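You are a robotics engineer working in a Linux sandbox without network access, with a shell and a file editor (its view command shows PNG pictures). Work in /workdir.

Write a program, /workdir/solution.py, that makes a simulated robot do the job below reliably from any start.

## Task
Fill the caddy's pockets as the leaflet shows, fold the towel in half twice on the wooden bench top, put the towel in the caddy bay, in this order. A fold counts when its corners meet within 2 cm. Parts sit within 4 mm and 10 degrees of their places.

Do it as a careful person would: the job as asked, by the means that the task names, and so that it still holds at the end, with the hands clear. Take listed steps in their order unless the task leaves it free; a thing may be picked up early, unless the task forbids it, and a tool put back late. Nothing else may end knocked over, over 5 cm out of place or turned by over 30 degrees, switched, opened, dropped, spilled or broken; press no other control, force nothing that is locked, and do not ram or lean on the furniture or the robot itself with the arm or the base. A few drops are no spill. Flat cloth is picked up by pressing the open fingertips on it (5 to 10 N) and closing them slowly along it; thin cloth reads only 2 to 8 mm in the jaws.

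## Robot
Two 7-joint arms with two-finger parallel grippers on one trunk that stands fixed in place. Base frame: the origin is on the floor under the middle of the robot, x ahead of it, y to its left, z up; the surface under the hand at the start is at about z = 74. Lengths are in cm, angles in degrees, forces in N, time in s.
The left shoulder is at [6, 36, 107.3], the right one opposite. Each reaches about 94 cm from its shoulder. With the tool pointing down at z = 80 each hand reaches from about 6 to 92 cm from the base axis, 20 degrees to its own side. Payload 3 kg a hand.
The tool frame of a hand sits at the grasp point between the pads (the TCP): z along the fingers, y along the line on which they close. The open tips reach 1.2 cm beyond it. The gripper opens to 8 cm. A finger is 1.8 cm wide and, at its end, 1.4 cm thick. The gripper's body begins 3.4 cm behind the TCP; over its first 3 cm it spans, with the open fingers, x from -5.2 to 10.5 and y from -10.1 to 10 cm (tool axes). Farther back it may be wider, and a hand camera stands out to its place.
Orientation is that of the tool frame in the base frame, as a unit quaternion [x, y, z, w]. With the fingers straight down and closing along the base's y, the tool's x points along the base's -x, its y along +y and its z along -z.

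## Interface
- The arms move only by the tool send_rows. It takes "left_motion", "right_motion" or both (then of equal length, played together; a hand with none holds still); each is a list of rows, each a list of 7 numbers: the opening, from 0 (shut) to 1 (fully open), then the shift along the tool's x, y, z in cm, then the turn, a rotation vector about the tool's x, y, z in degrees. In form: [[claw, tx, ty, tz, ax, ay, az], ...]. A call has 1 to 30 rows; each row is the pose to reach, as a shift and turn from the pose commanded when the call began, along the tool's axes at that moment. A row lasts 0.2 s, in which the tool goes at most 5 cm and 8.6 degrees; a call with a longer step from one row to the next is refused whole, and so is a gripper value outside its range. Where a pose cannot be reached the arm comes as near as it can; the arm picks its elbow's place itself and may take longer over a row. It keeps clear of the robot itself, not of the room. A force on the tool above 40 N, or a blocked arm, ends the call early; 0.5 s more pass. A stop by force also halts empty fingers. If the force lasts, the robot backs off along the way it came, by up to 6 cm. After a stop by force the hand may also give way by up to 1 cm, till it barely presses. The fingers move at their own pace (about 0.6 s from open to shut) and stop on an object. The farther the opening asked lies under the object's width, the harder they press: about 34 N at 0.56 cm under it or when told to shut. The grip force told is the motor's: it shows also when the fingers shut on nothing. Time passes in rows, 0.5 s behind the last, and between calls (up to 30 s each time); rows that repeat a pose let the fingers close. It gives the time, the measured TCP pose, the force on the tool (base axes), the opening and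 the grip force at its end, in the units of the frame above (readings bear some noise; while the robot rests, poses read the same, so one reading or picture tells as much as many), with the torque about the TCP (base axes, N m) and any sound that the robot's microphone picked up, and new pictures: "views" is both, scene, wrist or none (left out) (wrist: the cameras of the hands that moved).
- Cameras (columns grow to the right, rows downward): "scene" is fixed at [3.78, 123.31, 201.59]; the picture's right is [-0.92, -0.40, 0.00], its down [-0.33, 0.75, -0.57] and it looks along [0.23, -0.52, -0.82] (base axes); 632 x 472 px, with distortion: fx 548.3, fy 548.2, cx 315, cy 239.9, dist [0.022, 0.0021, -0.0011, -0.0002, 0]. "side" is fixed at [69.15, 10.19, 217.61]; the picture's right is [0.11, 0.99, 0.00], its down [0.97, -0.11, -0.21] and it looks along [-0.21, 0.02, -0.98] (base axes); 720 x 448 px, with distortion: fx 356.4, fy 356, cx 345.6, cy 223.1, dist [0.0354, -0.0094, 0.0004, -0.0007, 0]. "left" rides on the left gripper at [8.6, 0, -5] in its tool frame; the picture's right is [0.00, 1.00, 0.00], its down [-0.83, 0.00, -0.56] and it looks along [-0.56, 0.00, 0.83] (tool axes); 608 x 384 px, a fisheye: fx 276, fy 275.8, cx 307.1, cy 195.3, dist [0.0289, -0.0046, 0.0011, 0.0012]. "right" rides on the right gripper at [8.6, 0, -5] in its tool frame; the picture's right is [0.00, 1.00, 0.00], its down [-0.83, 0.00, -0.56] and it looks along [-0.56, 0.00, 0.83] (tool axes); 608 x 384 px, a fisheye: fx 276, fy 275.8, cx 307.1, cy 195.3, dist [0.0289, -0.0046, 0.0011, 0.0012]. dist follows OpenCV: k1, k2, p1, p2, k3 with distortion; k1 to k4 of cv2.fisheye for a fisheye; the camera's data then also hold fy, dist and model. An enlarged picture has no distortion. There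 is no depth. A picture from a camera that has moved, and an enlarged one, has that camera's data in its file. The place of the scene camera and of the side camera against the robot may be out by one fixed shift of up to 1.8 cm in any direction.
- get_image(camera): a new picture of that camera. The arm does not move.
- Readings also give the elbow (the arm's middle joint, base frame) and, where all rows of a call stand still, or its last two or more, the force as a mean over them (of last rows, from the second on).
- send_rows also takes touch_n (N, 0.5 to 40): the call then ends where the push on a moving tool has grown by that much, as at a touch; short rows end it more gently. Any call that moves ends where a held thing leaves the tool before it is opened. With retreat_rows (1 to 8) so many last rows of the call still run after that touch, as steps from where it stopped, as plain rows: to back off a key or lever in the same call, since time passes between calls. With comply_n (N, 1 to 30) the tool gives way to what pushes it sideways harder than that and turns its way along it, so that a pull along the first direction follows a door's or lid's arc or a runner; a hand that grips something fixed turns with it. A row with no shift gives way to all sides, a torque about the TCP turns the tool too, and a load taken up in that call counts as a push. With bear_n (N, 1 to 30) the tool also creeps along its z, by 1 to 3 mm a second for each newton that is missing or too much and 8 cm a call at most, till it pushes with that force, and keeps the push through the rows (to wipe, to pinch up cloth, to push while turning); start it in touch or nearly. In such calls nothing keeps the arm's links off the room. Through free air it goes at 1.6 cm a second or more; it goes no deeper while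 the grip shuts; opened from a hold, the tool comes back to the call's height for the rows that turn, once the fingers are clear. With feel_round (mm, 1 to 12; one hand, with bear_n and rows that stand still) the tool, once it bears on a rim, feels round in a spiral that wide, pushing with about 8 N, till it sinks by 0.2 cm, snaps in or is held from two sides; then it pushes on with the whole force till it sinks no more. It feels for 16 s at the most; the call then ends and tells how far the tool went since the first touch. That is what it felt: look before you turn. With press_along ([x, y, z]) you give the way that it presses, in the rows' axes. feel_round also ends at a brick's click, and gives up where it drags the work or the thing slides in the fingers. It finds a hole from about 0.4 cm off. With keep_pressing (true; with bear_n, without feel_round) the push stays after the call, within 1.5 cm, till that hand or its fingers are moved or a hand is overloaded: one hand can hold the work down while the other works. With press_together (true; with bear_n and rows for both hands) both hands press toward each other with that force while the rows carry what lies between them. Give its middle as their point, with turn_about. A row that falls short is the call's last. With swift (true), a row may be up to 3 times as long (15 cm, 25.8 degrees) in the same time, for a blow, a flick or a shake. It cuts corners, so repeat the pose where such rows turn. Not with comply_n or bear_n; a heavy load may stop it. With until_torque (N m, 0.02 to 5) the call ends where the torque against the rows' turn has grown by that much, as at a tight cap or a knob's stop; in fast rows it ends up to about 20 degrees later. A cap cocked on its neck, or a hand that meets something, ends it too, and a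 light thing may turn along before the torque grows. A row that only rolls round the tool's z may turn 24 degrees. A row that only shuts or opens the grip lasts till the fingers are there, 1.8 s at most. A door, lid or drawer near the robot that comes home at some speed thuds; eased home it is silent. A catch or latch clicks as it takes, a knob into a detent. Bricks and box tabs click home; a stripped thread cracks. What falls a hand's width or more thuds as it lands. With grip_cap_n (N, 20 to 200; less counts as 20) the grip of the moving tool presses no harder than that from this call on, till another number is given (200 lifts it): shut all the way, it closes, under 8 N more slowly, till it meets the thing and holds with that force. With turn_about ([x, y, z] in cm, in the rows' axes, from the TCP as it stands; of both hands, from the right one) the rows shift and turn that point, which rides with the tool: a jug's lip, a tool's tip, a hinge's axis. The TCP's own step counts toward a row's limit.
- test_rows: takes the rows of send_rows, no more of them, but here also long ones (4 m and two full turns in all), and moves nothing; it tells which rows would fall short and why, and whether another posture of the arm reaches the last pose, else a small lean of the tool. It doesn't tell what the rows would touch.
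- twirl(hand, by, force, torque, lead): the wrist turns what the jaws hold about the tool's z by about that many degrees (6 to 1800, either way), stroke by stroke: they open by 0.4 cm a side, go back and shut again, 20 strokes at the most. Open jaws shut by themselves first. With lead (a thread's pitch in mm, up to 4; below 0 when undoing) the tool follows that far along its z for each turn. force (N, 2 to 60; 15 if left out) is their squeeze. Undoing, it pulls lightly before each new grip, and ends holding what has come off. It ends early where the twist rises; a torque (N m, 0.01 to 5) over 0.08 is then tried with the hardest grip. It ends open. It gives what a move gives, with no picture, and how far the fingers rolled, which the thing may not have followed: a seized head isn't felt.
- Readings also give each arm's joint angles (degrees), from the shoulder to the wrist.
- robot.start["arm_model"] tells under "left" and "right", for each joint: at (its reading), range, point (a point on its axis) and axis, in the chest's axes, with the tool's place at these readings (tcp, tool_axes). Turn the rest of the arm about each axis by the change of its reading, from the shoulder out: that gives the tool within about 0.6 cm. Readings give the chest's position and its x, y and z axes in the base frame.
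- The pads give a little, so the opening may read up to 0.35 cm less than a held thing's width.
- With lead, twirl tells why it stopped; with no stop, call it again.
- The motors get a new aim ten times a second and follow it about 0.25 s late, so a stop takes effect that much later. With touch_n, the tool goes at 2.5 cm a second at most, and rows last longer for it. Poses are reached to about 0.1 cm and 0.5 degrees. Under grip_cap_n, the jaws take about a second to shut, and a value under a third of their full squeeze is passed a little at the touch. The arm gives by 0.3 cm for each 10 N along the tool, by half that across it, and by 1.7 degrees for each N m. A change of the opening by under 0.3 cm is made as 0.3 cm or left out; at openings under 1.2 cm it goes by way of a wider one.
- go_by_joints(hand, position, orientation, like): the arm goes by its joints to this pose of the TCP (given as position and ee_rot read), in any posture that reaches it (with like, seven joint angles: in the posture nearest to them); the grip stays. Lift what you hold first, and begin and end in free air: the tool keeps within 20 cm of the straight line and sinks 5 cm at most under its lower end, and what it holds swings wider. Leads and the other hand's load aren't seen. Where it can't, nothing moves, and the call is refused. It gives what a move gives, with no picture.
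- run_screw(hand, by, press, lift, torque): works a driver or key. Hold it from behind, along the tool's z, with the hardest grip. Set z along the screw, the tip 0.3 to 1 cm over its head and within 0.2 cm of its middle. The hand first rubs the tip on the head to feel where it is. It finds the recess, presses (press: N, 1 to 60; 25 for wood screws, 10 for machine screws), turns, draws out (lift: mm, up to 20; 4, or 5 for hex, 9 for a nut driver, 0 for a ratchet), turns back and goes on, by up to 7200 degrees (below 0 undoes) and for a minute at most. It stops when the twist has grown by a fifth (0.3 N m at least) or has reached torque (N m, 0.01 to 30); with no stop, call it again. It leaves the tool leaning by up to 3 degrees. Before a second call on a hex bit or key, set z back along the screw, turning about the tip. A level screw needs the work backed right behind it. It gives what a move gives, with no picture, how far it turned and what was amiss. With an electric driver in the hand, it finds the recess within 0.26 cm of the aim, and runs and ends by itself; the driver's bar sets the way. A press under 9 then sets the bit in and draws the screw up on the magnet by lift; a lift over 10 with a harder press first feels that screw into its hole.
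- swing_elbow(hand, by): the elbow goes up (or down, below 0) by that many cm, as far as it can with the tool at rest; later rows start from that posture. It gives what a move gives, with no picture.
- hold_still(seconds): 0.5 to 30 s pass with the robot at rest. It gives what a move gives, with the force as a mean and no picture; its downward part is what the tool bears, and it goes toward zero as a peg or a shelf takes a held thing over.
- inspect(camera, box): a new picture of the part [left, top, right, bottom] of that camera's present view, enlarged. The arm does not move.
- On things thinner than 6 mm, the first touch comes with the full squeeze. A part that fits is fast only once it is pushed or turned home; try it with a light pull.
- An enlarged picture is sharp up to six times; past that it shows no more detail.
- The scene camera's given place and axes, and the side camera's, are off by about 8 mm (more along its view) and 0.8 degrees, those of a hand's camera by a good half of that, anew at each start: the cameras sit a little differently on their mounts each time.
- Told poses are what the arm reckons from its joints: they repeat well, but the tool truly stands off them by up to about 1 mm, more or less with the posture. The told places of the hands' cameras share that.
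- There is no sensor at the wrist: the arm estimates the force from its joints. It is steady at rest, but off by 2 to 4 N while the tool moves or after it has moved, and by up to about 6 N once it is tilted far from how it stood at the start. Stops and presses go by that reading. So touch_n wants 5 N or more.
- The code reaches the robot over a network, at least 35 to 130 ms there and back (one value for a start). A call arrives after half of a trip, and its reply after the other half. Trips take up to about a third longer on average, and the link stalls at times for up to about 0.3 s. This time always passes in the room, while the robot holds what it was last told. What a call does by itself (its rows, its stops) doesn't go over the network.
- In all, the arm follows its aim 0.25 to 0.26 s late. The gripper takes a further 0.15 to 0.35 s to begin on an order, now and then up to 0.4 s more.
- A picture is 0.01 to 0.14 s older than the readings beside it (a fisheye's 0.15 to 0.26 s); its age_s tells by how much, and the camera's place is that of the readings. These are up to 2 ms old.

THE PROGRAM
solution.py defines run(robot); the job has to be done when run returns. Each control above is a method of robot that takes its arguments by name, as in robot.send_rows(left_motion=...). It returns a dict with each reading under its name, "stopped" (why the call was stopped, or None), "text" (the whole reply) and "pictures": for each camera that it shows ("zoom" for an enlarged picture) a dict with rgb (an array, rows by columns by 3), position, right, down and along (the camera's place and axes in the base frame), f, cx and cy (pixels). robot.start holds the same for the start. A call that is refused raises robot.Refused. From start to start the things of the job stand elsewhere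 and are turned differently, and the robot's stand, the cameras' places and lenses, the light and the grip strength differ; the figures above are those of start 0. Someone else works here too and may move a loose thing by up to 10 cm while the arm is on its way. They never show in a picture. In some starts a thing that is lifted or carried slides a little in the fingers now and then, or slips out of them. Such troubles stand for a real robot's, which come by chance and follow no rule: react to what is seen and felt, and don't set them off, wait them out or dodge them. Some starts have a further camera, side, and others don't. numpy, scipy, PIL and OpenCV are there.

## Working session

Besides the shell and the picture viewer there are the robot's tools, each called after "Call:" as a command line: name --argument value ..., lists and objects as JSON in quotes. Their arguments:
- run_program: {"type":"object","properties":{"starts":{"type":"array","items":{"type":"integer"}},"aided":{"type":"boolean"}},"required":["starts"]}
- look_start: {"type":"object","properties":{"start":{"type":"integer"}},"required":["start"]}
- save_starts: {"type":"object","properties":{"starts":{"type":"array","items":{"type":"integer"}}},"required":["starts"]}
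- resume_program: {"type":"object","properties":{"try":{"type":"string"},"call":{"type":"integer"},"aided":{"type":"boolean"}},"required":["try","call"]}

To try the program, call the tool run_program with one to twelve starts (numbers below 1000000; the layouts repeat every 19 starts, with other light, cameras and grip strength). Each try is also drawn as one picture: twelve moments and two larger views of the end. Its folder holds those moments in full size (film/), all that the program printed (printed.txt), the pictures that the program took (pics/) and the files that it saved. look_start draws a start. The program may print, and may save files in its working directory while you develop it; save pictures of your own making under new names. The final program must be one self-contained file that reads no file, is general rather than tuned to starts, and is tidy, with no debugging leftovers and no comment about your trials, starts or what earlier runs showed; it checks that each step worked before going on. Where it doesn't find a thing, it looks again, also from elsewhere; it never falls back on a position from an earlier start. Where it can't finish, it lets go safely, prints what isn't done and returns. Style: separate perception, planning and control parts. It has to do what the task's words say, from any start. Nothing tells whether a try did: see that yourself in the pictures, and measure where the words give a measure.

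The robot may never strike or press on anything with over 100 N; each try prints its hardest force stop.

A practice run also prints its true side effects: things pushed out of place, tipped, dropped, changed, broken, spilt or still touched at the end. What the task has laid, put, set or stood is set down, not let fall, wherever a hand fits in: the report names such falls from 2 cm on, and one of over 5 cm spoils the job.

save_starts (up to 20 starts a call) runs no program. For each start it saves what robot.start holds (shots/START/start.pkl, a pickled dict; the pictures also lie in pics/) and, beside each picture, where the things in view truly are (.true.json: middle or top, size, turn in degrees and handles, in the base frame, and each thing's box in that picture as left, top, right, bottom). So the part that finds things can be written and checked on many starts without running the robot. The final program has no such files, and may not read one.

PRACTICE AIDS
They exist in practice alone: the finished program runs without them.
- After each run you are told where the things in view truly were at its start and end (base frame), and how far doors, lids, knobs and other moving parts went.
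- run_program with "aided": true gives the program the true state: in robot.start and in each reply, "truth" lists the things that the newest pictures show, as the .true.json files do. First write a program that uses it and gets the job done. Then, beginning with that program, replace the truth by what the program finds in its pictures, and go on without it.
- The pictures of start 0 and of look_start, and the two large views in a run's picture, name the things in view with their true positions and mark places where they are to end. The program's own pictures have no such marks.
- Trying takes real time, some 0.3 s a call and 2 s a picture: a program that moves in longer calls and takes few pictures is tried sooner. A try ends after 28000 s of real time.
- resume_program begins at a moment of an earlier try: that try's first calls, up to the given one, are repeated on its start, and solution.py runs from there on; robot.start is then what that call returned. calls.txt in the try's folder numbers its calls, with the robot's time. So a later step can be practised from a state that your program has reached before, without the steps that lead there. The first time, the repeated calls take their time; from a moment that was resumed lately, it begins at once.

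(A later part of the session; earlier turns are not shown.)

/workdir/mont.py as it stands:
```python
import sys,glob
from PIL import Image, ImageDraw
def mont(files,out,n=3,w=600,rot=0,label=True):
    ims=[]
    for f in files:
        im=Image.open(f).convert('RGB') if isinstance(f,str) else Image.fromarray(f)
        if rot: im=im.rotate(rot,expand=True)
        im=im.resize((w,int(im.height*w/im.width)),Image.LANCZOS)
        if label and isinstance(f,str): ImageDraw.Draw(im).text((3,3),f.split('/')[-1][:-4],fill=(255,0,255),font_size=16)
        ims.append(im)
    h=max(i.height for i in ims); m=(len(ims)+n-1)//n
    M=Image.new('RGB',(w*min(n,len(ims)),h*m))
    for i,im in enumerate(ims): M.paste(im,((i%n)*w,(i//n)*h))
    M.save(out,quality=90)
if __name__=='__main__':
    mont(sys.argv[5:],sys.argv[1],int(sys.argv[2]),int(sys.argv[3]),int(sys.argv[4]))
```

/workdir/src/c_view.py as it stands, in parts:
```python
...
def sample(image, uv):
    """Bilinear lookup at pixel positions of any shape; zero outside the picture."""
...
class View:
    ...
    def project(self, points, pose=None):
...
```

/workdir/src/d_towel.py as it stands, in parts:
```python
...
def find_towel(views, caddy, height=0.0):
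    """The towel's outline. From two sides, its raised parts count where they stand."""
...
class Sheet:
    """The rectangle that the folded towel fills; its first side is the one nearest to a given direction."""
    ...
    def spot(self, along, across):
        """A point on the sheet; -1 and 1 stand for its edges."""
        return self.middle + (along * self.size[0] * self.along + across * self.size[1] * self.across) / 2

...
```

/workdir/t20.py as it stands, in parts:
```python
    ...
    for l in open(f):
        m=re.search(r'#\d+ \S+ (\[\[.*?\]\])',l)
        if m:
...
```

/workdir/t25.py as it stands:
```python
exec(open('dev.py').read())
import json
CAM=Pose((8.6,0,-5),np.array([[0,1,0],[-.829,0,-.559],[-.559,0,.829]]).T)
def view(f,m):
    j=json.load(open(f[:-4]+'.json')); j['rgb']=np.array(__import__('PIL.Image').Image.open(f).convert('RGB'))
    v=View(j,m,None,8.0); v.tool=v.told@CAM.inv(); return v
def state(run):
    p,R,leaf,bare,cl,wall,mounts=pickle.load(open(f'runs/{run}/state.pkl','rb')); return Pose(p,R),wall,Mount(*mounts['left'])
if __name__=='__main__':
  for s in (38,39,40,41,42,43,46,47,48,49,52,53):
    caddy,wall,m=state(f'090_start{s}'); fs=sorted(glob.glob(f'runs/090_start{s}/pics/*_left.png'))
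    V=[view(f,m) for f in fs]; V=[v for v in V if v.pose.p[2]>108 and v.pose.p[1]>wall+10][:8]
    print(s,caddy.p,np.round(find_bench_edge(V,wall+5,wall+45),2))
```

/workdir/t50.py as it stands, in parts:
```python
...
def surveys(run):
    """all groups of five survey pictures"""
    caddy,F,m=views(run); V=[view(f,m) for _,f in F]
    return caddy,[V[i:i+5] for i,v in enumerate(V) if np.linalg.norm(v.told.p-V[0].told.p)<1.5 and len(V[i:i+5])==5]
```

```bash
cd /workdir; cat > t60.py <<'EOF'
import re,glob
for d in sorted(glob.glob('runs/10[0-3]_*')):
    try: L=open(d+'/log.txt').read().replace('np.float64','').splitlines()
    except: continue
    cur=None; out=[]
    for l in L:
        m=re.search(r'@ sheet .*size \[(.*?)\] notch \[(.*?)\].*pairs ([\d.]+) ([\d.]+) max ([\d.]+)',l)
        if m:
            s=[float(x) for x in m[1].split()]; n=[float(x) for x in m[2].split()]
            if s[0]>30: out.append(f'\n{d[5:]:14s} S {s} n{n} p {m[3]} {m[4]} ->')
            else: out.append(f'P{m[5]}(n{max(n):.1f})')
        m=re.search(r'@ pressed ([-\d.]+).*max ([\d.]+)',l)
        if m: out.append(f'pr{m[2]}(r{m[1]})')
        if 'REDO' in l or 'FORCED' in l: out.append(l.split()[-1])
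    print(*out,end='')
EOF
python t60.py
```

```text
100_start57    S [38.94, 13.65] n[0.86, 0.1, 0.48, 0.72] p 3.0 1.2 -> P3.6(n1.4) REDO
100_start59    S [39.66, 13.58] n[0.51, 0.43, 1.33, 0.41] p 2.1 2.0 -> P2.4(n1.0) P2.4(n1.0) P2.7(n1.1) P2.4(n0.7)
100_start62    S [39.33, 13.73] n[1.26, 0.86, 0.84, 0.13] p 1.1 1.2 -> P12.3(n2.5) REDO
100_start64    S [39.5, 13.79] n[0.69, 0.1, 0.59, 0.25] p 0.5 2.6 -> P1.7(n0.7) P1.7(n0.8) P1.8(n0.8) P1.7(n0.6)
100_start65    S [39.36, 13.56] n[0.58, 0.15, 0.71, 0.16] p 1.6 1.2 -> P1.5(n0.5) P1.3(n0.6) P1.7(n0.6) P1.5(n0.6)
100_start66    S [39.0, 13.96] n[1.04, 0.21, 0.82, 0.14] p 1.0 1.0 -> P2.6(n1.4) REDO
100_start67    S [39.95, 14.58] n[1.81, 0.62, 1.35, 0.37] p 2.2 3.6 -> REDO 
100_start67    S [39.35, 13.6] n[0.61, 0.55, 0.79, 0.26] p 0.9 1.0 -> P0.9(n0.6) P0.9(n0.7) P0.8(n1.4) P1.0(n0.5)
100_start69    S [39.41, 13.91] n[0.69, 0.09, 0.65, 0.14] p 0.3 0.6 -> P1.1(n0.6) P1.1(n0.6) P1.0(n0.5) P1.0(n0.5)
100_start72    S [38.99, 13.99] n[0.79, 0.2, 0.79, 0.31] p 0.2 0.4 -> P1.7(n0.8) P1.7(n0.8) P1.6(n0.8) P5.7(n1.1)
100_start73    S [39.34, 13.52] n[0.29, 0.07, 0.96, 0.22] p 1.1 1.1 -> P1.2(n0.8) P1.2(n0.8) P1.9(n0.7) P1.3(n0.5)
100_start74    S [39.39, 14.11] n[0.77, 0.38, 0.82, 0.32] p 1.7 0.8 -> P2.2(n0.6) P1.9(n0.6) P2.5(n0.6) P2.1(n0.8)
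101_start76    S [39.43, 14.27] n[0.8, 0.05, 1.22, 0.39] p 0.3 0.6 -> P1.1(n0.5) FORCED REDO 
101_start76    S [39.92, 13.82] n[0.59, 0.12, 1.24, 0.32] p 1.3 0.9 -> P1.1(n0.6)
101_start77    S [39.56, 13.93] n[0.46, 0.22, 0.7, 0.31] p 1.3 0.2 -> P1.8(n0.6) P1.8(n0.9) P1.8(n0.7) P1.4(n0.6)
101_start79    S [39.51, 13.93] n[0.57, 0.16, 0.74, 0.23] p 0.6 0.8 -> P1.2(n0.5) P1.3(n0.8) P1.5(n0.5)
101_start81    S [39.01, 14.37] n[1.08, 0.42, 1.16, 0.27] p 0.2 0.3 -> P1.0(n0.6) P1.3(n1.1) P1.4(n1.0) P0.7(n0.7) FORCED REDO
101_start82    S [38.77, 14.34] n[1.33, 0.18, 0.76, 0.29] p 1.0 0.6 -> P1.4(n0.6) P1.7(n0.8) P1.7(n0.8)
101_start84    S [39.45, 14.26] n[0.97, 0.33, 0.81, 0.88] p 1.5 1.0 -> P1.4(n0.7) FORCED REDO 
101_start84    S [39.61, 13.96] n[0.78, 0.07, 0.75, 0.03] p 0.6 1.8 ->
101_start89    S [39.11, 14.23] n[0.94, 0.16, 1.07, 0.35] p 0.1 0.7 -> P0.8(n0.6) P0.9(n0.7) P1.0(n0.7) P0.9(n0.6) FORCED REDO
101_start90    S [39.39, 14.05] n[0.8, 0.13, 0.7, 0.28] p 0.5 0.6 -> P1.0(n0.6) P1.1(n0.9) P1.0(n0.6) P1.1(n0.7)
101_start94    S [39.76, 14.1] n[0.94, 0.11, 0.77, 0.3] p 0.6 1.9 -> P1.8(n0.5) P2.0(n1.7) P1.9(n0.6)
102_start1009  S [39.56, 14.2] n[1.08, 0.18, 0.89, 0.85] p 0.9 1.6 -> P1.7(n0.7) pr1.5(r0.26) P1.8(n0.7) P1.7(n0.5) pr1.6(r0.25)
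102_start1011  S [39.4, 13.93] n[0.99, 0.07, 0.59, 0.5] p 1.1 1.1 -> P0.9(n0.5) pr0.9(r-0.30) P1.0(n0.9) P1.0(n1.1)
102_start1014  S [39.0, 14.91] n[1.75, 0.9, 1.56, 0.8] p 0.6 1.0 -> REDO
102_start1016  S [38.43, 14.71] n[1.62, 0.29, 1.58, 0.89] p 0.8 0.8 -> REDO
102_start1019  S [39.18, 14.32] n[0.82, 0.09, 1.0, 0.25] p 0.2 0.9 -> P0.7(n0.6) pr0.7(r0.05) P0.7(n1.1) P0.5(n0.5) pr0.6(r0.25)
102_start1022  S [39.22, 14.1] n[1.32, 0.92, 1.08, 0.3] p 1.0 0.6 -> P1.4(n0.7) pr1.2(r-0.12) P1.3(n0.8) P1.5(n0.9) pr1.4(r0.02)
102_start1023  S [39.19, 14.1] n[0.71, 0.06, 1.31, 0.18] p 1.1 0.9 -> P1.0(n0.6) pr1.0(r-0.34) P1.9(n0.9) P1.8(n0.7) P0.9(n0.4) pr0.9(r-0.41)
102_start1025  S [39.15, 14.13] n[1.15, 0.09, 0.82, 0.19] p 1.1 0.9 ->
103_start1065  S [39.58, 14.17] n[0.28, 0.88, 1.7, 0.05] p 1.9 1.9 -> REDO 
103_start1065  S [39.74, 14.41] n[0.35, 0.85, 1.3, 0.55] p 0.5 2.1 -> P2.4(n0.5) pr2.3(r0.41)
103_start1066  S [38.39, 14.99] n[1.62, 2.38, 2.06, 1.08] p 1.5 0.7 -> REDO 
103_start1066  S [39.58, 14.2] n[0.53, 0.89, 1.16, 0.1] p 1.5 1.2 -> P1.2(n0.6) pr1.1(r-0.26) P1.3(n0.8)
103_start1071  S [39.22, 14.03] n[0.73, 0.62, 1.4, 0.24] p 1.0 2.1 -> P2.5(n0.6) pr2.1(r0.28) P3.0(n0.8) P2.7(n0.8) pr2.7(r0.61)
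103_start1074  S [39.6, 14.0] n[0.53, 0.91, 0.71, 0.11] p 0.2 1.4 -> P1.6(n0.7) pr1.5(r0.50) P1.8(n1.0) P1.4(n0.4) pr1.4(r0.54)
103_start1075  S [39.75, 14.09] n[0.19, 0.73, 0.92, 0.11] p 0.6 1.0 -> P1.5(n0.6) pr1.3(r-0.25) P1.3(n1.3) P2.0(n0.9) pr2.0(r-0.39)
103_start1076  S [39.37, 14.56] n[0.43, 1.34, 1.34, 0.46] p 0.4 1.0 -> P1.7(n0.5) pr1.5(r0.75) P2.0(n0.8) P1.8(n1.0) P1.8(n0.6) pr1.8(r0.74)
103_start1078  S [39.42, 13.9] n[0.33, 0.71, 0.61, 0.02] p 1.3 0.5 -> P1.8(n0.6) pr1.2(r0.70) P1.4(n0.8) P1.6(n0.7) pr1.6(r0.49)
103_start1079  S [39.52, 13.93] n[0.28, 0.57, 0.66, 0.08] p 1.0 0.7 -> P1.4(n0.6) pr1.1(r0.18) P1.5(n0.9) P1.3(n0.6) pr1.3(r0.44)
103_start1080  S [39.69, 14.05] n[0.26, 1.14, 0.59, 0.21] p 1.1 1.2 -> P1.5(n0.6) pr1.3(r0.68) P1.5(n1.2) P1.6(n0.5) pr1.6(r0.52)
```

```bash
cd /workdir; for d in 103_start1065 103_start1071 103_start1076 102_start1023 100_start59 103_start1066 103_start1075 103_start1080; do grep -B1 -E "@ sheet .*size \[3" runs/$d/log.txt | grep "#" | sed 's/np.float64//g' | cut -c1-330 | sed "s/^/$d /"; done; grep -n "def SHOW" -A16 src/a_head.py; cat t45.py | head -50
```

```text
103_start1065 [2274] #27 839.4 [[36.4, 64.7, 75.9], [37.2, 63.2, 75.1], [36.7, 25.2, 74.1], [36.7, 26.0, 75.8]] area 541 [(36.7,24.6 a94 s34/12), (49.5,24.8 a78 s8/40), (50.0,64.4 a86 s39/13), (36.8,65.1 a89 s13/38)]
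103_start1065 [2982] #43 1040.9 [[36.5, 25.2, 74.7], [38.1, 26.6, 74.8], [37.0, 64.4, 74.1], [36.5, 64.4, 74.2]] area 540 [(37.0,24.6 a101 s39/13), (49.8,25.1 a88 s13/28), (50.3,64.2 a87 s25/13), (36.7,64.4 a95 s13/38)]
103_start1071 [3247] #36 1306.9 [[36.6, 65.1, 74.5], [36.7, 64.2, 74.1], [36.6, 24.8, 74.1], [36.8, 26.2, 75.7]] area 525 [(36.8,25.0 a92 s40/12), (49.4,25.5 a85 s12/27), (50.3,63.7 a93 s36/13), (36.9,65.2 a86 s13/39)]
103_start1076 [2066] #30 682.9 [[37.8, 64.5, 74.2], [37.6, 64.2, 74.2], [36.8, 25.4, 75.5], [37.6, 25.3, 74.9]] area 541 [(36.6,24.7 a92 s36/13), (50.1,25.2 a86 s13/28), (51.0,63.7 a87 s26/13), (37.8,64.5 a101 s13/35)]
102_start1023 [780] #10 198.2 [[35.9, 25.5, 74.3], [36.6, 25.0, 74.1], [36.9, 64.5, 74.1], [37.2, 64.1, 75.1]] area 535 [(36.2,25.1 a85 s38/13), (49.9,25.1 a80 s13/39), (50.1,64.4 a87 s39/12), (36.9,64.7 a96 s13/39)]
100_start59 [645] #15 220.9 [[37.3, 66.3, 74.1], [35.9, 64.8, 74.1], [37.1, 26.4, 74.1], [37.1, 27.9, 75.4]] area 532 [(37.2,26.5 a90 s38/13), (50.2,26.9 a89 s13/40), (49.3,66.4 a94 s39/12), (36.3,64.9 a97 s2/38)]
103_start1066 [2082] #32 772.2 [[36.7, 25.5, 74.1], [37.1, 26.1, 74.1], [37.4, 64.8, 74.2], [36.8, 63.9, 75.3]] area 510 [(36.5,25.3 a90 s27/13), (49.7,27.0 a90 s13/26), (49.6,62.5 a93 s17/12), (37.0,64.8 a90 s12/17)]
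103_start1066 [2790] #47 955.0 [[36.6, 64.1, 76.1], [37.0, 63.0, 75.2], [36.8, 24.2, 74.1], [36.3, 25.3, 74.1]] area 537 [(36.4,24.5 a85 s40/13), (49.8,25.1 a88 s13/39), (49.9,64.1 a92 s39/13), (36.5,64.8 a94 s13/39)]
103_start1075 [3158] #19 1515.0 [[36.3, 26.1, 75.1], [37.2, 26.2, 74.8], [36.9, 65.0, 74.1], [36.3, 65.0, 74.2]] area 551 [(36.5,25.5 a98 s39/13), (49.8,25.2 a87 s13/40), (50.3,64.8 a90 s40/13), (36.6,65.3 a86 s13/39)]
103_start1080 [1873] #26 649.2 [[37.0, 64.6, 74.1], [36.5, 63.6, 74.2], [36.8, 24.9, 75.2], [36.9, 25.3, 74.1]] area 546 [(36.9,24.4 a86 s39/13), (50.4,25.0 a90 s13/39), (50.0,64.4 a91 s39/13), (36.9,64.7 a93 s13/40)]
102:def SHOW(arms, view=None, o=None):  # DEV
103-    if view is None: view = arms.look('left')  # DEV
104-    C = TOWEL(arms); k = 1.0  # DEV
105-    im = np.clip(sample(view.rgb, view.project(BENCH_GRID)), 0, 255).astype(np.uint8)  # DEV
106-    px = lambda p: (int(round((p[1] + 20) / CELL_CM)), int(round((p[0] - 24) / CELL_CM)))  # DEV
107-    for p in o.points if o else []: im[min(px(p)[1], 299), min(px(p)[0], 599)] = (0, 255, 255)  # DEV
108-    for c in o.corners if o else []: cv2.putText(im, f'{c.doubt:.1f}', px(c.tip + 2 * c.outward), 0, .35, (0, 0, 0), 1)  # DEV
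109-    for i, c in enumerate(C if C is not None else []): cv2.putText(im, str(i + 1), px(c + (1, -.8, 0)), 0, .4, (0, 200, 0) if c[2] < 76 else (0, 0, 255), 1)  # DEV
110-    y0 = int((getattr(arms, 'wall', 23) + 10) / CELL_CM); im = im[:250, y0:y0 + 320].copy(); n = len(SHOWN); SHOWN.append(n)  # DEV
111-    cv2.putText(im, str(n), (3, 14), 0, .5, (255, 0, 255), 2); cv2.imwrite(f'o{n:02d}.png', im[..., ::-1])  # DEV
112-    LOG(f'#{n}', arms.reply['time_s'], None if C is None else C.tolist(), f'area {o.area:.0f} {o.corners}' if o else '')  # DEV
113-def MARK(arms, tag, *more):  # DEV
114-    if tag[0].islower(): arms.look('left')  # DEV
115-    C = TOWEL(arms)  # DEV
116-    if C is None: return LOG('@', tag, 'unseen')  # DEV
117-    d = lambda i, j: round(float(np.linalg.norm(C[i] - C[j])), 1)  # DEV
118-    LOG('@', tag, f'pairs {d(0, 1)} {d(2, 3)} max {max(d(i, j) for i in range(4) for j in range(i))}', C.tolist(), *more)  # DEV
exec(open('t39.py').read().split("if __name__=='__main__':\n  for d in")[0])
import sys
for s in sys.argv[2:]:
    run=sys.argv[1]
    relief=Relief(scene_of(f'{run}_start{s}'),clutter_height=4.2)
    for V,caddy,wall in surveys(run,s):
        if len(V)!=2: continue
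        o=find_towel(V,caddy)
        if o.area<700: continue
        e=flat_edge(o); print(run,s,round(wall,1),round(o.area),o.all_corners,bool(e))
        E=[Edge(o,*p) for p in itertools.permutations(o.all_corners,2)]
        E=[e for e in E if angle_between(e.along,Y)<30 and angle_between(e.left.sides[1],-e.along)<30 and np.linalg.norm(e.left.tip-e.right.tip)>30]
        for e in E:
            print('   len %.1f doubt %.1f %.1f straight %.0f %.0f bulge %.1f'%(np.linalg.norm(e.left.tip-e.right.tip),e.left.doubt,e.right.doubt,e.left.straight[0],e.right.straight[1],o.bulge(e.left,e.right)),e.is_flat,bool(e.midline_pinches(relief)))
            inward=np.cross(e.along,Z)
            if not e.midline_pinches(relief):
              for hand,corner,way in (('left',e.left,-e.along),('right',e.right,e.along)):
                end=o.closest_point(corner.tip+13.6*inward)
                for inset in (1.1,1.6,2.4,3.2):
                    p=ridge_pinch(hand,end+inset*way,-inward,HOLD_YAW[hand])
                    print('   ',hand,p.edge[:2],p.turn is not None and (round(angle_between(p.turn[:,2],-Z)),round(float(relief.clearance(p.pose(lift=0.3)(hand_points(p.opening)))),1)),end='')
                print()
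```

```bash
cd /workdir; cat t39.py | head -40; cat t50.py | head -40; sed -n 1,20p runs/103_start1071/calls.txt; ls runs/103_start1071/pics | tail -5
```

```text
exec(open('t28.py').read().split("if __name__=='__main__':\n  for s in (65")[0])
import re
def scene_of(run):
    p,R,leaf,bare,clutter,wall,mounts=pickle.load(open(f'runs/{run}/state.pkl','rb'))
    return Scene(Pose(p,R),leaflet=None if leaf is None else Pose(leaf),bare=bare,clutter=clutter)
if __name__=='__main__':
  for d in sorted(glob.glob('runs/099_start*')+glob.glob('runs/10[01]_start*')):
    run,s=d[5:8],int(d[-2:]); relief=Relief(scene_of(d[5:]),clutter_height=4.2)
    for V,caddy,wall in surveys(run,s):
        if len(V)!=1: continue
        o=find_towel(V,caddy)
        if o.area<100 or o.points[:,0].max()<57.5 or o.points[:,0].min()<33: continue
        A=vec(58,wall-7,74)
        a=[c for c in o.corners if leads_to(o,c,A)]
        E=long_edges(o)
        print(run,s,'L' if a else '-',[(e.left,e.right,[(lambda p:p and (int(p.yaw),int(angle_between(p.turn[:,2],-Z))))(corner_pinch(h,c,relief)) for h,c in zip(HANDS,(e.left,e.right))]) for e in E][:2] if not a else len(E))
exec(open('t25.py').read().split("if __name__")[0])
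import re
def rstate(run):
    p,R,leaf,bare,cl,wall,mounts=pickle.load(open(f'runs/{run}/state.pkl','rb')); return Pose(p,R),Mount(*mounts['right'])
def views(run):
    caddy,m=rstate(run); fs=sorted(glob.glob(f'runs/{run}/pics/*_right.png'),key=lambda f:int(os.path.basename(f).split('_')[0]))[1:]
    return caddy,[(int(os.path.basename(f).split('_')[0]),f) for f in fs],m
def crop(v,c,r=4.5,n=130):
    uv=v.project(c); k=v.pixels_per_cm(c)*r
    M=np.float32([[2*k/n,0,uv[0]-k],[0,2*k/n,uv[1]-k]])
    return cv2.warpAffine(np.clip(v.raw*v.mount.gain,0,255).astype(np.uint8),M,(n,n),flags=cv2.INTER_CUBIC|cv2.WARP_INVERSE_MAP)
def first_survey(run):
    fs=sorted(glob.glob(f'runs/{run}/pics/*_right.png'),key=lambda f:int(os.path.basename(f).split('_')[0]))[1:6]
    m=Mount(); V=[view(f,m) for f in fs]; balance_colours(V[0])
    for v in V: v.refresh()
    caddy=calibrate(V,spot_caddy(V[0])); return V,Scene(caddy,find_board(V,caddy))
def surveys(run):
    """all groups of five survey pictures"""
    caddy,F,m=views(run); V=[view(f,m) for _,f in F]
    return caddy,[V[i:i+5] for i,v in enumerate(V) if np.linalg.norm(v.told.p-V[0].told.p)<1.5 and len(V[i:i+5])==5]
1 2.4 s send_rows
2 3.7 s send_rows
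3 3.8 s get_image
4 7.6 s send_rows
5 7.7 s get_image
6 11.4 s send_rows
7 11.5 s get_image
8 14.7 s send_rows
9 14.7 s get_image
10 17.3 s send_rows
11 17.4 s get_image
12 37.0 s test_rows
13 37.0 s test_rows
14 42.4 s send_rows
15 42.4 s get_image
16 43.3 s send_rows
17 46.6 s send_rows
18 48.3 s send_rows
19 49.9 s send_rows
20 49.9 s get_image
780_left.png
782_left.json
782_left.png
784_left.json
784_left.png
```

```bash
cd /workdir; cat t28.py | head -30; cat dev.py | head -30; cat t25.py | head -20
```

```text
exec(open('t25.py').read().split("if __name__")[0])
import sys
def surveys(run,s):
    caddy,wall,m=state(f'{run}_start{s}'); fs=sorted(glob.glob(f'runs/{run}_start{s}/pics/*_left.png'))
    V=[view(f,m) for f in fs][9:]; i=0
    isa=lambda a: a.pose.p[2]>112 and abs(a.pose.R[0,2]-.31)<.05
    isb=lambda b: b.pose.p[2]>112 and abs(b.pose.R[1,2]+.31)<.05
    while i<len(V):
        if i+1<len(V) and isa(V[i]) and isb(V[i+1]): yield V[i:i+2],caddy,wall; i+=2
        else:
            if isb(V[i]): yield V[i:i+1],caddy,wall
            i+=1
if __name__=='__main__':
  for s in (65,71,63):
    for V,caddy,wall in surveys('094',s):
        o=find_towel(V,caddy); e=near_edge(o)
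        if e and e.is_flat and len(V)==2:
            u=-e.along; n=np.cross(e.along,Z)
            for v in V:
                P=e.left.tip+np.arange(0,40,.2)[:,None,None]*u+np.arange(2,9,.5)[:,None]*n
                c=sample(v.rgb,v.project(P)); q=(c[...,1]/c[...,0]).mean(1)
                pk=[i for i in range(3,195) if q[i]==q[max(i-6,0):i+7].max() and q[i]>.45]
                P=e.left.tip+np.arange(0,28,.2)[:,None,None]*n+np.arange(8,16,.5)[:,None]*u
                c=sample(v.rgb,v.project(P)); q2=(c[...,1]/c[...,0]).mean(1)
                pk2=[i for i in range(3,125) if q2[i]==q2[max(i-6,0):i+7].max() and q2[i]>.45]
                print(s,round(e.shortfall,1),np.array(pk)*.2,q[pk],np.median(q).round(2),np.array(pk2)*.2, q[pk[0]-5:pk[0]+6])
import glob
for f in sorted(glob.glob('/workdir/src/*.py')): exec(compile(open(f).read(),f,'exec'))
from mont import mont
KN={'spare servo':SERVO,'grease pot':POT,'fuse case':FUSES,'spare motor':MOTOR,'purple cell':CELL,'battery pack':BATTERY}
def mk(d,h,m): return View(d['pictures'][h],m,Pose(d[h+'_position'],Rotation.from_quat(d[h+'_ee_rot']).as_matrix()),d[h+'_width'])
def draw(v,items,k=1,col=(0,255,255)):
    im=cv2.resize(v.raw,None,fx=k,fy=k,interpolation=cv2.INTER_CUBIC)
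    for solids,pose in items:
        for s in solids:
            o=outline(s,pose,v,.15)
            if o is not None:
                for u in o[1]: cv2.circle(im,tuple(np.round((u+.5)*k-.5).astype(int)),0,col,-1)
    return im
def load(n,h='right',run='029'):
    D=pickle.load(open(f'runs/{run}_start{n}/data.pkl','rb')); m=Mount(); V=[mk(d,h,m) for d in D]; balance_colours(V[0])
    for v in V: v.refresh()
    T=list({(t['name'],tuple(t['centre'])):t for d in D for t in d['truth'] if 'centre' in t}.values())
    return V,T,calibrate(V,spot_caddy(V[0]))
NS=(19,20,21,22,23,24,25,27,28,29,31,33)
def compare(parts,T):
    o=[]
    for p in parts:
        c=p.pose((p.kind.corners.min(0)+p.kind.corners.max(0))/2); t=min((t for t in T if KN.get(t['name']) is p.kind),key=lambda t:np.linalg.norm(c-t['centre']))
        o.append(f"{p.kind.name[:4]} e{np.linalg.norm(c-t['centre']):.2f} q{p.quality:.2f}"+(f" T{p.tilt:.0f}/{t['tilt']}" if t['tilt'] or p.tilt>1 else '')+(f" y{wrap(heading(p.pose.R[:,0])-t['yaw']):.0f}" if not p.kind.round else ''))
    return '; '.join(o)
def load_scene(n):
    V,T,caddy=load(n); sc=Scene(caddy,find_board(V,caddy),find_leaflet(V,caddy)); return V,T,sc
NK={k.name:k for k in KN.values()}
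def saved_scene(n):
    c,b,l,bare,cl,ps=pickle.load(open(f'v/p{n}.pkl','rb')); return Scene(c,b,l,bare,cl,[Part(NK[k],p,s) for k,p,s in ps])
exec(open('dev.py').read())
import json
CAM=Pose((8.6,0,-5),np.array([[0,1,0],[-.829,0,-.559],[-.559,0,.829]]).T)
def view(f,m):
    j=json.load(open(f[:-4]+'.json')); j['rgb']=np.array(__import__('PIL.Image').Image.open(f).convert('RGB'))
    v=View(j,m,None,8.0); v.tool=v.told@CAM.inv(); return v
def state(run):
    p,R,leaf,bare,cl,wall,mounts=pickle.load(open(f'runs/{run}/state.pkl','rb')); return Pose(p,R),wall,Mount(*mounts['left'])
if __name__=='__main__':
  for s in (38,39,40,41,42,43,46,47,48,49,52,53):
    caddy,wall,m=state(f'090_start{s}'); fs=sorted(glob.glob(f'runs/090_start{s}/pics/*_left.png'))
    V=[view(f,m) for f in fs]; V=[v for v in V if v.pose.p[2]>108 and v.pose.p[1]>wall+10][:8]
    print(s,caddy.p,np.round(find_bench_edge(V,wall+5,wall+45),2))
```

```bash
cd /workdir; cat > t61.py <<'EOF'
exec(open('t39.py').read().split("if __name__=='__main__':\n  for d in")[0])
rows=[]; DATA=[]
for d in sorted(glob.glob('runs/10[0-3]_*')):
    run,s=d[5:8],d.split('start')[1]
    try: L=open(d+'/log.txt').read().replace('np.float64','').splitlines()
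    except: continue
    T=[]
    for a,l in zip(L,L[1:]):
        m=re.search(r'@ sheet .*size \[(3.*?)\] notch \[(.*?)\].*pairs ([\d.]+) ([\d.]+) max',l)
        if m and '#' in a: T.append((np.array(eval(re.search(r'(\[\[.*?\]\])',a)[1])),[float(x) for x in m[1].split()]))
    if not T: continue
    for V,caddy,wall in surveys(run,s):
        if len(V)!=2: continue
        o=find_towel(V,caddy,0.15)
        if not 480<o.area<580: continue
        sh=Sheet(o,Y)
        for C,size in T:
            if abs(sh.size-size).max()<0.06:
                DATA.append((run,s,[(v.raw,v.told,v.mount) for v in V][:0],C)); T=[t for t in T if t[0] is not C]
                for side in (-1,1):
                    c=sh.spot(side,-1); P=C[np.argsort(np.linalg.norm(C-c,axis=1))[:2]]
                    g=c+Z*0.1+np.arange(-2,6,.06)[:,None,None]*sh.across+np.arange(-2,6,.06)[None,:,None]*(-side*sh.along)
                    im=np.vstack([np.clip(sample(v.rgb,v.project(g)),0,255).astype(np.uint8) for v in V])
                    dist=np.linalg.norm(P[0]-P[1])
                    cv2.putText(im,f'{s} {"R" if side<0 else "L"} {dist:.1f}',(2,12),0,.42,(0,0,0),1)
                    cv2.putText(im,f'z{P[:,2].max()-74:.1f}',(2,146),0,.42,(0,0,0),1)
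                    rows.append((dist,im))
                break
rows.sort(key=lambda r:-r[0]); ims=[r[1] for r in rows[:20]]+[r[1] for r in rows[20::5]][:10]
ims+=[ims[0]*0]*(-len(ims)%10)
cv2.imwrite('v/m.png',np.vstack([np.hstack(ims[i:i+10]) for i in range(0,len(ims),10)])[...,::-1]); print(len(rows))
EOF
time python t61.py
```

```text
84
real	1m10.504s
user	1m8.353s
sys	0m0.936s
```

View /workdir/v/m.png

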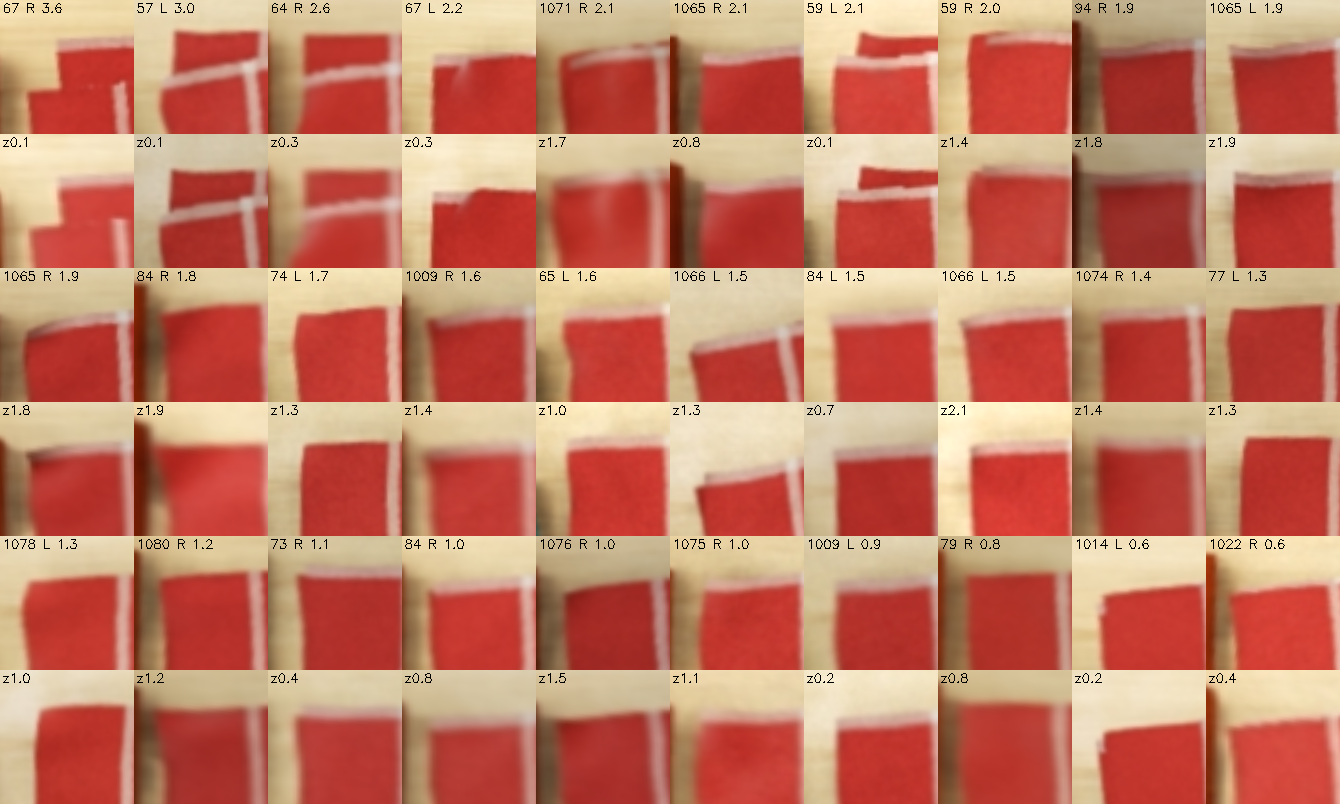

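```bash
cd /workdir; sed -n 1,156p src/b_models.py | grep -vE "^\s*$" | cut -c1-170 | sed -n 60,140p; grep -n "def hand_boxes" -A14 src/e_plan.py
```

```text
@dataclass(eq=False)
class Kind:
    """A kind of part. Its frame is at the middle of its foot, z up and x along its long side."""
    name: str
    size: tuple             # of the body that the jaws hold: length, thickness, height
    solids: list
    marks: tuple = ()
    @property
    def round(self):
        return self.size[0] == self.size[1]
    @property
    def colour(self):
        return self.solids[0].colour
    @property
    def corners(self):
        return np.vstack([s.corners for s in self.solids])
    @property
    def middle(self):
        return Z * self.size[2] / 2
    def above(self, height):
        """What shows of the part when it is sunk this deep into a hole. Black doesn't show against the foam."""
        return [replace(s, corners=np.maximum(s.corners, (-np.inf, -np.inf, height)),
                        colour=None if height and s.colour == 'black' else s.colour) for s in self.solids]
SEAM = -np.pad(np.ones((1, 20), np.float32), ((4, 4), (0, 0)))
BATTERY = Kind('battery pack', (5.6, 2.0, 6.6),
               [rounded(box(5.6, 2.0, (0, 6.6), 'green'), 0.35), box(1.6, 0.7, (6.6, 7.2), 'yellow')],
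               (Mark(Pose((0, -1.0, 4.5), turn(X, 90)), (4.4, 1.6), lettering('7.4 V', 1)),))
CELL = Kind('cell', (2.1, 2.1, 6.9), [cylinder(2.08, (0, 6.88), 'purple')],
            (Mark(Pose((0, 0, 6.9)), (1.8, 1.8),
                  np.float32(np.hypot(*np.mgrid[-0.9:0.9:12j, -0.9:0.9:12j]) < 0.75)),))
MOTOR = Kind('motor', (3.6, 3.6, 5.2),
             [cylinder(3.6, (1.5, 4.05), 'black', covered=(-1, 1)), disc(3.5, 5.2, 'metal'),
              cylinder(3.6, (0, 5.2)), cylinder(1.3, (5.2, 5.55)), cylinder(0.32, (5.55, 6.8))])
FUSES = Kind('fuse case', (4.5, 2.3, 4.4), [rounded(box(4.46, 2.26, (0, 4.4), 'yellow'), 0.15)],
             (Mark(Pose((0, 0, 4.4)), (3.55, 1.15), lettering('FUSES', -1)),
              Mark(Pose((0, -1.13, 3.7), turn(X, 90)), (3.4, 0.7), SEAM),
              Mark(Pose((0, 1.13, 3.7), turn(X, -90)), (3.4, 0.7), SEAM)))
POT = Kind('grease pot', (3.3, 3.3, 5.0),
           [cylinder(3.34, (3.8, 4.95), 'red', covered=(-1,)), cylinder(3.2, (0, 3.8), 'white', covered=(1,))],
           (Mark(Pose((0, 0, 5.0)), (2.7, 0.75), lettering('GREASE', 1)),))
SERVO = Kind('servo', (4.0, 2.0, 3.7),
             [rounded(box(4.0, 2.0, (0, 3.7), 'blue'), 0.08), cylinder(1.88, (3.82, 4.12), 'white', x=1.0),
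              box((-2.7, -2.0), 1.8, (2.7, 2.95), 'blue'), box((2.0, 2.7), 1.8, (2.7, 2.95), 'blue')])
# The caddy's frame is at the middle of its underside, x along the row of pockets, y toward the bay.
# The pockets are listed in the leaflet's order: part, middle, size.
POCKETS = [(BATTERY, (12.4, -10.0), (2.2, 5.8)),
           (CELL, (7.7, -8.05), (2.26,)),
           (CELL, (7.7, -11.95), (2.26,)),
           (MOTOR, (2.5, -10.0), (3.8,)),
           (FUSES, (-2.7, -10.0), (2.4, 4.6)),
           (POT, (-7.7, -10.0), (3.4,)),
           (SERVO, (-12.6, -10.0), (2.2, 4.2))]
CADDY_FLOOR, FOAM_TOP, CADDY_RIM = 0.6, 2.6, 3.0
CADDY = [box(30.6, 28.4, (0.0, CADDY_RIM), 'orange'), well(0, -10, (29.8, 7.6), CADDY_RIM, FOAM_TOP, 'foam')]
POCKET_FLOORS = [well(*middle, size, FOAM_TOP - 0.13, CADDY_FLOOR, 'orange') for _, middle, size in POCKETS]
CADDY_BODY = [box(30.6, 28.4, (0, CADDY_FLOOR)), box(30.6, (-14.2, -6.0), (0, FOAM_TOP))]
CADDY_BODY += [box(30.6, (y, y + 0.4), (0, CADDY_RIM)) for y in (-14.2, -6.2, 13.8)]
CADDY_BODY += [box((x, x + 0.4), 28.4, (0, CADDY_RIM)) for x in (-15.3, 14.9)]
# The spares board has a block with two holes for cells at its +x end.
BOARD_TOP, BLOCK_TOP = 1.1, 2.5
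BOARD = [box((-14.8, 10.7), 9.0, (0, BOARD_TOP), 'brown'), box((10.7, 14.8), 9.0, (0, BLOCK_TOP))]
BLOCK_HOLES = [(12.4, -2.2), (12.4, 2.2)]
# The leaflet leans back from its foot; its frame is at the right end of the foot.
LEAFLET = [Solid(np.array([(x, y, z) for x, z in ((0, 0), (20, 0), (12, 27), (20, 27)) for y in (0, 43)], float))]
```

```bash
cd /workdir; cat src/g_parts.py
```

```text
# ======================================================================================
# The job, first step: the parts go into their pockets
# ======================================================================================

WIDE_SEARCH = (1.5, 1.0, 0.6, 0.4, 0.25, 0.2)
PARKING = {'left': Pose((36, 62, 106), tool_turn(0)), 'right': Pose((36, -45, 106), tool_turn(0))}


class Kitting:
    """Fills the caddy's pockets with the right hand."""
    hand = 'right'

    def __init__(self, arms):
        self.arms, self.scene, self.planner = arms, None, None

    # ---- looking

    def fly(self, end, opening=None, load=None):
        """Move over everything to a pose; load is a part in the jaws and its grip."""
        start = self.arms.pose(self.hand)
        points = hand_points(OPEN)
        if load:
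            points = np.vstack([points, load[1].frame.inv()(part_points(load[0].kind))])
        relief = Relief(self.scene, without=load[:1] if load else ())
        up, across, _ = flight(self.hand, start, end, relief, points)
        return self.arms.follow({self.hand: [Step(up), Step(across, opening)]})

    def view_from(self, target, yaw, slant, distance):
        pose = viewpoint(self.hand, target, yaw, slant, distance)
        if self.scene and self.scene.clutter is not None:
            self.fly(pose, OPEN)
        else:
            self.arms.go(self.hand, pose, opening=OPEN)
        return self.arms.look(self.hand)

    def sight_caddy(self):
        """A picture from above that shows the caddy, and the caddy's rough pose."""
        for y in (-12, 10, -34):
            view = self.view_from(vec(50, y, TABLE), 0, 20, 42)
            if self.scene is None:
                balance_colours(view)
            caddy = spot_caddy(view)
            if caddy:
                return view, caddy
        raise Stuck('the caddy was not found')

    def survey(self, side=0.0):
        """Look at the caddy and the spares from five sides and bring the scene up to date."""
        first, caddy = self.sight_caddy()
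        middle = caddy((0, -20, 2)) + side * Y
        views = [first] + [self.view_from(middle + offset, *angles) for offset, *angles in
                           (((0, 0, 0), -60, 40, 32), ((-9, -1, 0), 30, 12, 27),
                            ((0, -2, 0), 90, 48, 32), ((11, -1, 0), 130, 15, 27))]
        if self.scene is None:
            self.scene = Scene(calibrate(views, caddy))
            self.scene.leaflet = find_leaflet(views, self.scene.caddy)
            self.scene.right_end = self.scene.caddy.p[1] - 53
            self.planner = MovePlanner(self.hand, self.scene, functools.partial(self.arms.can_reach, self.hand))
        else:
            self.scene.move_caddy(refit_caddy(views, caddy, [], WIDE_SEARCH)[0])
        scene = self.scene
        scene.board = find_board(views, scene.caddy)
        scene.parts = list(filter(None, [find_again(part, views, scene) for part in scene.parts]))
        missing = [kind for kind, _, _ in POCKETS]
        for part in scene.parts:
            missing.remove(part.kind)
        if missing:
            scene.parts += find_parts(views, missing, scene, (26, scene.right_end, TABLE + 0.3),
                                      (80, scene.caddy.p[1] + 15 + max(side, 0), TABLE + 9))
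        map_benches(views, scene)
        LOG('survey', scene.caddy, 'mount', self.arms.mounts['right'].error, *[f'\n    {p.kind.name} {p.centre} T{p.tilt:.0f} y{heading(p.pose.R[:, 0]):.0f} q{p.quality:.2f} {"home" * scene.is_home(p)}' for p in scene.parts])  # DEV

    def examine(self, part):
        """Look at a part from both its ends and from above. Tells whether it is still there."""
        along = heading(part.pose.R[:, 2] if part.tilt > 10 else part.pose.R[:, 1])
        middle = middle_yaw(self.hand, part.centre)
        yaws = sorted((middle + wrap(along + offset - middle) for offset in (0, 180)),
                      reverse=yaw_and_lean(self.hand, self.arms.pose(self.hand))[0] > middle)
        views = [self.view_from(part.centre, yaw, slant, 21)
                 for yaw, slant in ((yaws[0], 45), (np.mean(yaws), 20), (yaws[1], 45))]
        seen = fit_part(part.kind, part.centre, views, self.scene, [part])
        LOG('examined', part.kind.name, seen.centre, f'T{seen.tilt:.0f} q{seen.quality:.2f}', seen.pose, 'moved', np.round(seen.pose.gap(part.pose), 2), TRUE(self.arms, seen))  # DEV
        part.pose, part.sunk, part.examined = seen.pose, seen.sunk, seen.quality > 0.4
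        return part.examined

    def choose_part(self, pocket):
        """The part that is to go into a pocket: one that stands upright and near it, if there is a choice."""
        for side in (0, -15, 15, None):
            spares = [p for p in self.scene.parts if p.kind is pocket[0] and not self.scene.is_home(p)]
            if spares or side is None:
                goal = self.scene.goal(pocket).p
                return min(spares, key=lambda p: p.tilt + np.linalg.norm(p.centre - goal), default=None)
            self.survey(side)

    # ---- handling

    def take(self, move):
        """Grip a part, after a last look at it. Tells whether it is in the jaws."""
        arms, hand, part, stop = self.arms, self.hand, move.part, move.take
        hover = stop.tool.shifted(7 * way_in(stop.tool))
        if not self.fly(hover, stop.opening):
            return False
        view = arms.look(hand)
        seen = rated(fit_level(part, [view], (0.6, 0.3, 0.2)), [view])
        shift = np.linalg.norm(seen.centre - part.centre)
        LOG('hover', seen.centre - part.centre, f'turn {seen.pose.gap(part.pose)[1]:.1f} q{seen.quality:.2f}', TRUE(arms, seen))  # DEV
        if seen.quality < (0.15 if part.examined else 0.3) or shift > 0.7:
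            return False
        tool = seen.pose @ part.pose.inv() @ stop.tool if seen.quality > 0.35 else stop.tool
        arms.go(hand, tool.shifted(7 * way_in(tool)))
        arms.go(hand, tool, touch_n=8)
        if np.linalg.norm(arms.pose(hand).p - tool.p) < 0.4:
            width = arms.set_jaws(hand, 0)
            LOG('gripped', width, 'of', move.grip.width, 'off', arms.pose(hand).p - tool.p, arms.force(hand))  # DEV
            if -0.5 < width - move.grip.width < 0.25:
                return True
            arms.set_jaws(hand, stop.opening)
        arms.go(hand, hover, speed=2)
        return False

    def measure_grip(self, move):
        """The grip as the camera shows it, or None if the part is gone; the caddy is checked on the way."""
        arms, hand, kind = self.arms, self.hand, move.part.kind
        if arms.width(hand) < 1.0:
            return None
        view = arms.look(hand)
        held = move.grip.frame.inv()

        def fit(pose):
            return fit_held(kind, pose, arms.look_closer(hand, view, (view.tool @ pose)(kind.corners)))

        quality, fitted = fit(held)
        if quality < 0.4:
            better, slid_far = fit(find_held(kind, held, view))
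            if better > max(quality + 0.2, 0.5):
                quality, fitted = better, slid_far
        LOG('held', fitted.p - held.p, f'pitch {rotvec(fitted.R @ held.R.T)[1]:.1f} q{quality:.2f} w{arms.width(hand)}', TRUE(arms, Part(kind, view.tool @ fitted)))  # DEV
        if move.pocket:
            parts = [Part(kind, view.tool @ fitted)] + [part for part in self.scene.parts if part is not move.part]
            caddy, share = refit_caddy([view], self.scene.caddy, parts)
            LOG('caddy', caddy.p - self.scene.caddy.p, f'{heading(caddy.R[:, 0]):.2f} q{share:.2f}')  # DEV
            if share < 0.3:
                caddy, share = refit_caddy([view], spot_caddy(view) or caddy, parts, WIDE_SEARCH)
            if share >= 0.3:
                self.scene.move_caddy(caddy)
        return replace(move.grip, frame=fitted.inv()) if quality > 0.25 else move.grip

    def carry(self, move):
        """Bring a held part over its destination, planning anew if it has turned in the jaws."""
        for _ in range(3):
            self.fly(move.leave.tool, load=(move.part, move.grip))
            grip = self.measure_grip(move)
            if grip is None:
                return None
            move = self.planner.revised(move, grip, self.arms.pose(self.hand)) or replace(move, grip=grip, pocket=None)
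            tool = self.arms.pose(self.hand)
            if np.linalg.norm((tool.p - move.leave.tool.p)[:2]) < 1.0 and tool.gap(move.leave.tool)[1] < 10:
                break
        return move

    def seat(self, move):
        """Lower a held part into its pocket. Tells whether it went in."""
        arms, hand = self.arms, self.hand
        in_caddy = self.scene.caddy.inv() @ move.leave.part
        drop = (move.leave.tool.p - move.leave.part(move.grip.frame.p))[2]
        depth = FOAM_TOP - CADDY_FLOOR

        def tool_at(height):
            return (self.scene.caddy @ in_caddy @ move.grip.frame).shifted(Z * height)

        planned = move.grip.frame
        for _ in range(3):
            arms.go(hand, Pose((*tool_at(0).p[:2], arms.pose(hand).p[2]), tool_at(0).R), tool_at(depth + 0.7), speed=2)
            move.grip = self.measure_grip(move)
            if move.grip is None:
                return False
            shift, twist = move.grip.frame.gap(planned)
            if shift > 1.0 or twist > 10:
                break
            arms.go(hand, tool_at(depth + 0.4))
            arms.go(hand, tool_at(drop), speed=0.4, touch_n=7)
            height = arms.pose(hand).p[2] - tool_at(0).p[2]
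            if 0.9 < height < depth + 0.3:
                p0 = arms.pose(hand).p  # DEV
                on_the_rim = {'feel_round': 4} if height > depth - 0.65 else {}
                arms.follow({hand: [Step(rows=3 if on_the_rim else 10)]}, bear_n=8, **on_the_rim)
                LOG('FEEL', move.part.kind.name, 'depth', round(p0[2] - tool_at(0).p[2], 2), 'went', arms.pose(hand).p - p0, [l for l in arms.reply['text'].split('\n') if 'fe' in l or 'stop' in l])  # DEV
            short = arms.pose(hand).p[2] - tool_at(drop).p[2]
            LOG('seat short', round(short, 2), arms.pose(hand).p - tool_at(drop).p, arms.force(hand))  # DEV
            if short + drop < 0.9:
                return True
        arms.go(hand, arms.pose(hand).shifted(3 * Z), speed=2)
        return False

    def let_go(self, move):
        arms, hand = self.arms, self.hand
        arms.set_jaws(hand, arms.width(hand) + 0.85)
        arms.go(hand, arms.pose(hand).shifted(5 * Z), speed=2)

    def set_down(self, move):
        self.arms.go(self.hand, move.leave.tool.shifted(1.5 * Z), speed=2)
        self.arms.go(self.hand, move.leave.tool.shifted(-0.05 * Z), speed=0.3, touch_n=6)
        self.let_go(move)
        move.part.pose, move.part.sunk, move.part.examined = move.leave.part, 0.0, False

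    def perform(self, move):
        """Carry out a move. Tells whether the part is seen to be where it should be afterwards."""
        move = self.take(move) and self.carry(move)
        if not move:
            return False
        part, pocket = move.part, move.pocket
        if pocket and not self.seat(move):
            move = move.grip and self.planner.revised(replace(move, pocket=None), move.grip, self.arms.pose(self.hand))
            move = move and self.carry(move)
            if not move:
                return False
            pocket = None
        if not pocket:
            self.set_down(move)
            return self.examine(part)
        self.let_go(move)
        view = self.arms.look(self.hand)
        part.pose, part.sunk = self.scene.goal(pocket), FOAM_TOP - CADDY_FLOOR
        self.scene.move_caddy(refit_caddy([view], self.scene.caddy, self.scene.parts)[0])
        seen = rated(fit_level(part, [view], (0.5, 0.3, 0.2)), [view])
        LOG('placed', part.kind.name, seen.centre - part.centre, f'q{seen.quality:.2f}', TRUE(self.arms, seen))  # DEV
        return seen.quality > 0.4 and self.scene.holds(pocket, seen)

    def clear_the_row(self):
        """Stand up the parts that lie close to the pockets while there is still room to grip them."""
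        for part in list(self.scene.parts):
            if part.tilt > 25 and (self.scene.caddy.inv()(part.centre))[1] > -19.5 and self.examine(part):
                move = self.planner.move_part(part, None)
                if move and not self.perform(move):
                    return self.survey()

    def fill(self, pocket):
        """Bring a part into a pocket, by as many moves and new looks as it takes."""
        patience = 8
        while patience > 0 and not self.scene.is_filled(pocket):
            part = self.choose_part(pocket)
            if self.scene.is_filled(pocket) or part is None:
                return
            there = part.tilt < 3 or part.examined or self.examine(part)
            move = there and self.planner.next_move(part, pocket)
            patience -= 4 if move is None else 1
            if not (move and self.perform(move)):
                LOG('NO MOVE' if move is None else 'FAILED', part.kind.name)  # DEV
                self.survey()

    def run(self):
        """Fill all pockets, and return the names of the parts that are not in them in the end."""
        self.arms.go('left', PARKING['left'])
        self.survey()
        self.clear_the_row()
        for _ in range(2):
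            for pocket in POCKETS:
                self.fill(pocket)
            self.survey()
            missing = [pocket[0].name for pocket in POCKETS if not self.scene.is_filled(pocket)]
            if not missing:
                break
        return missing
```

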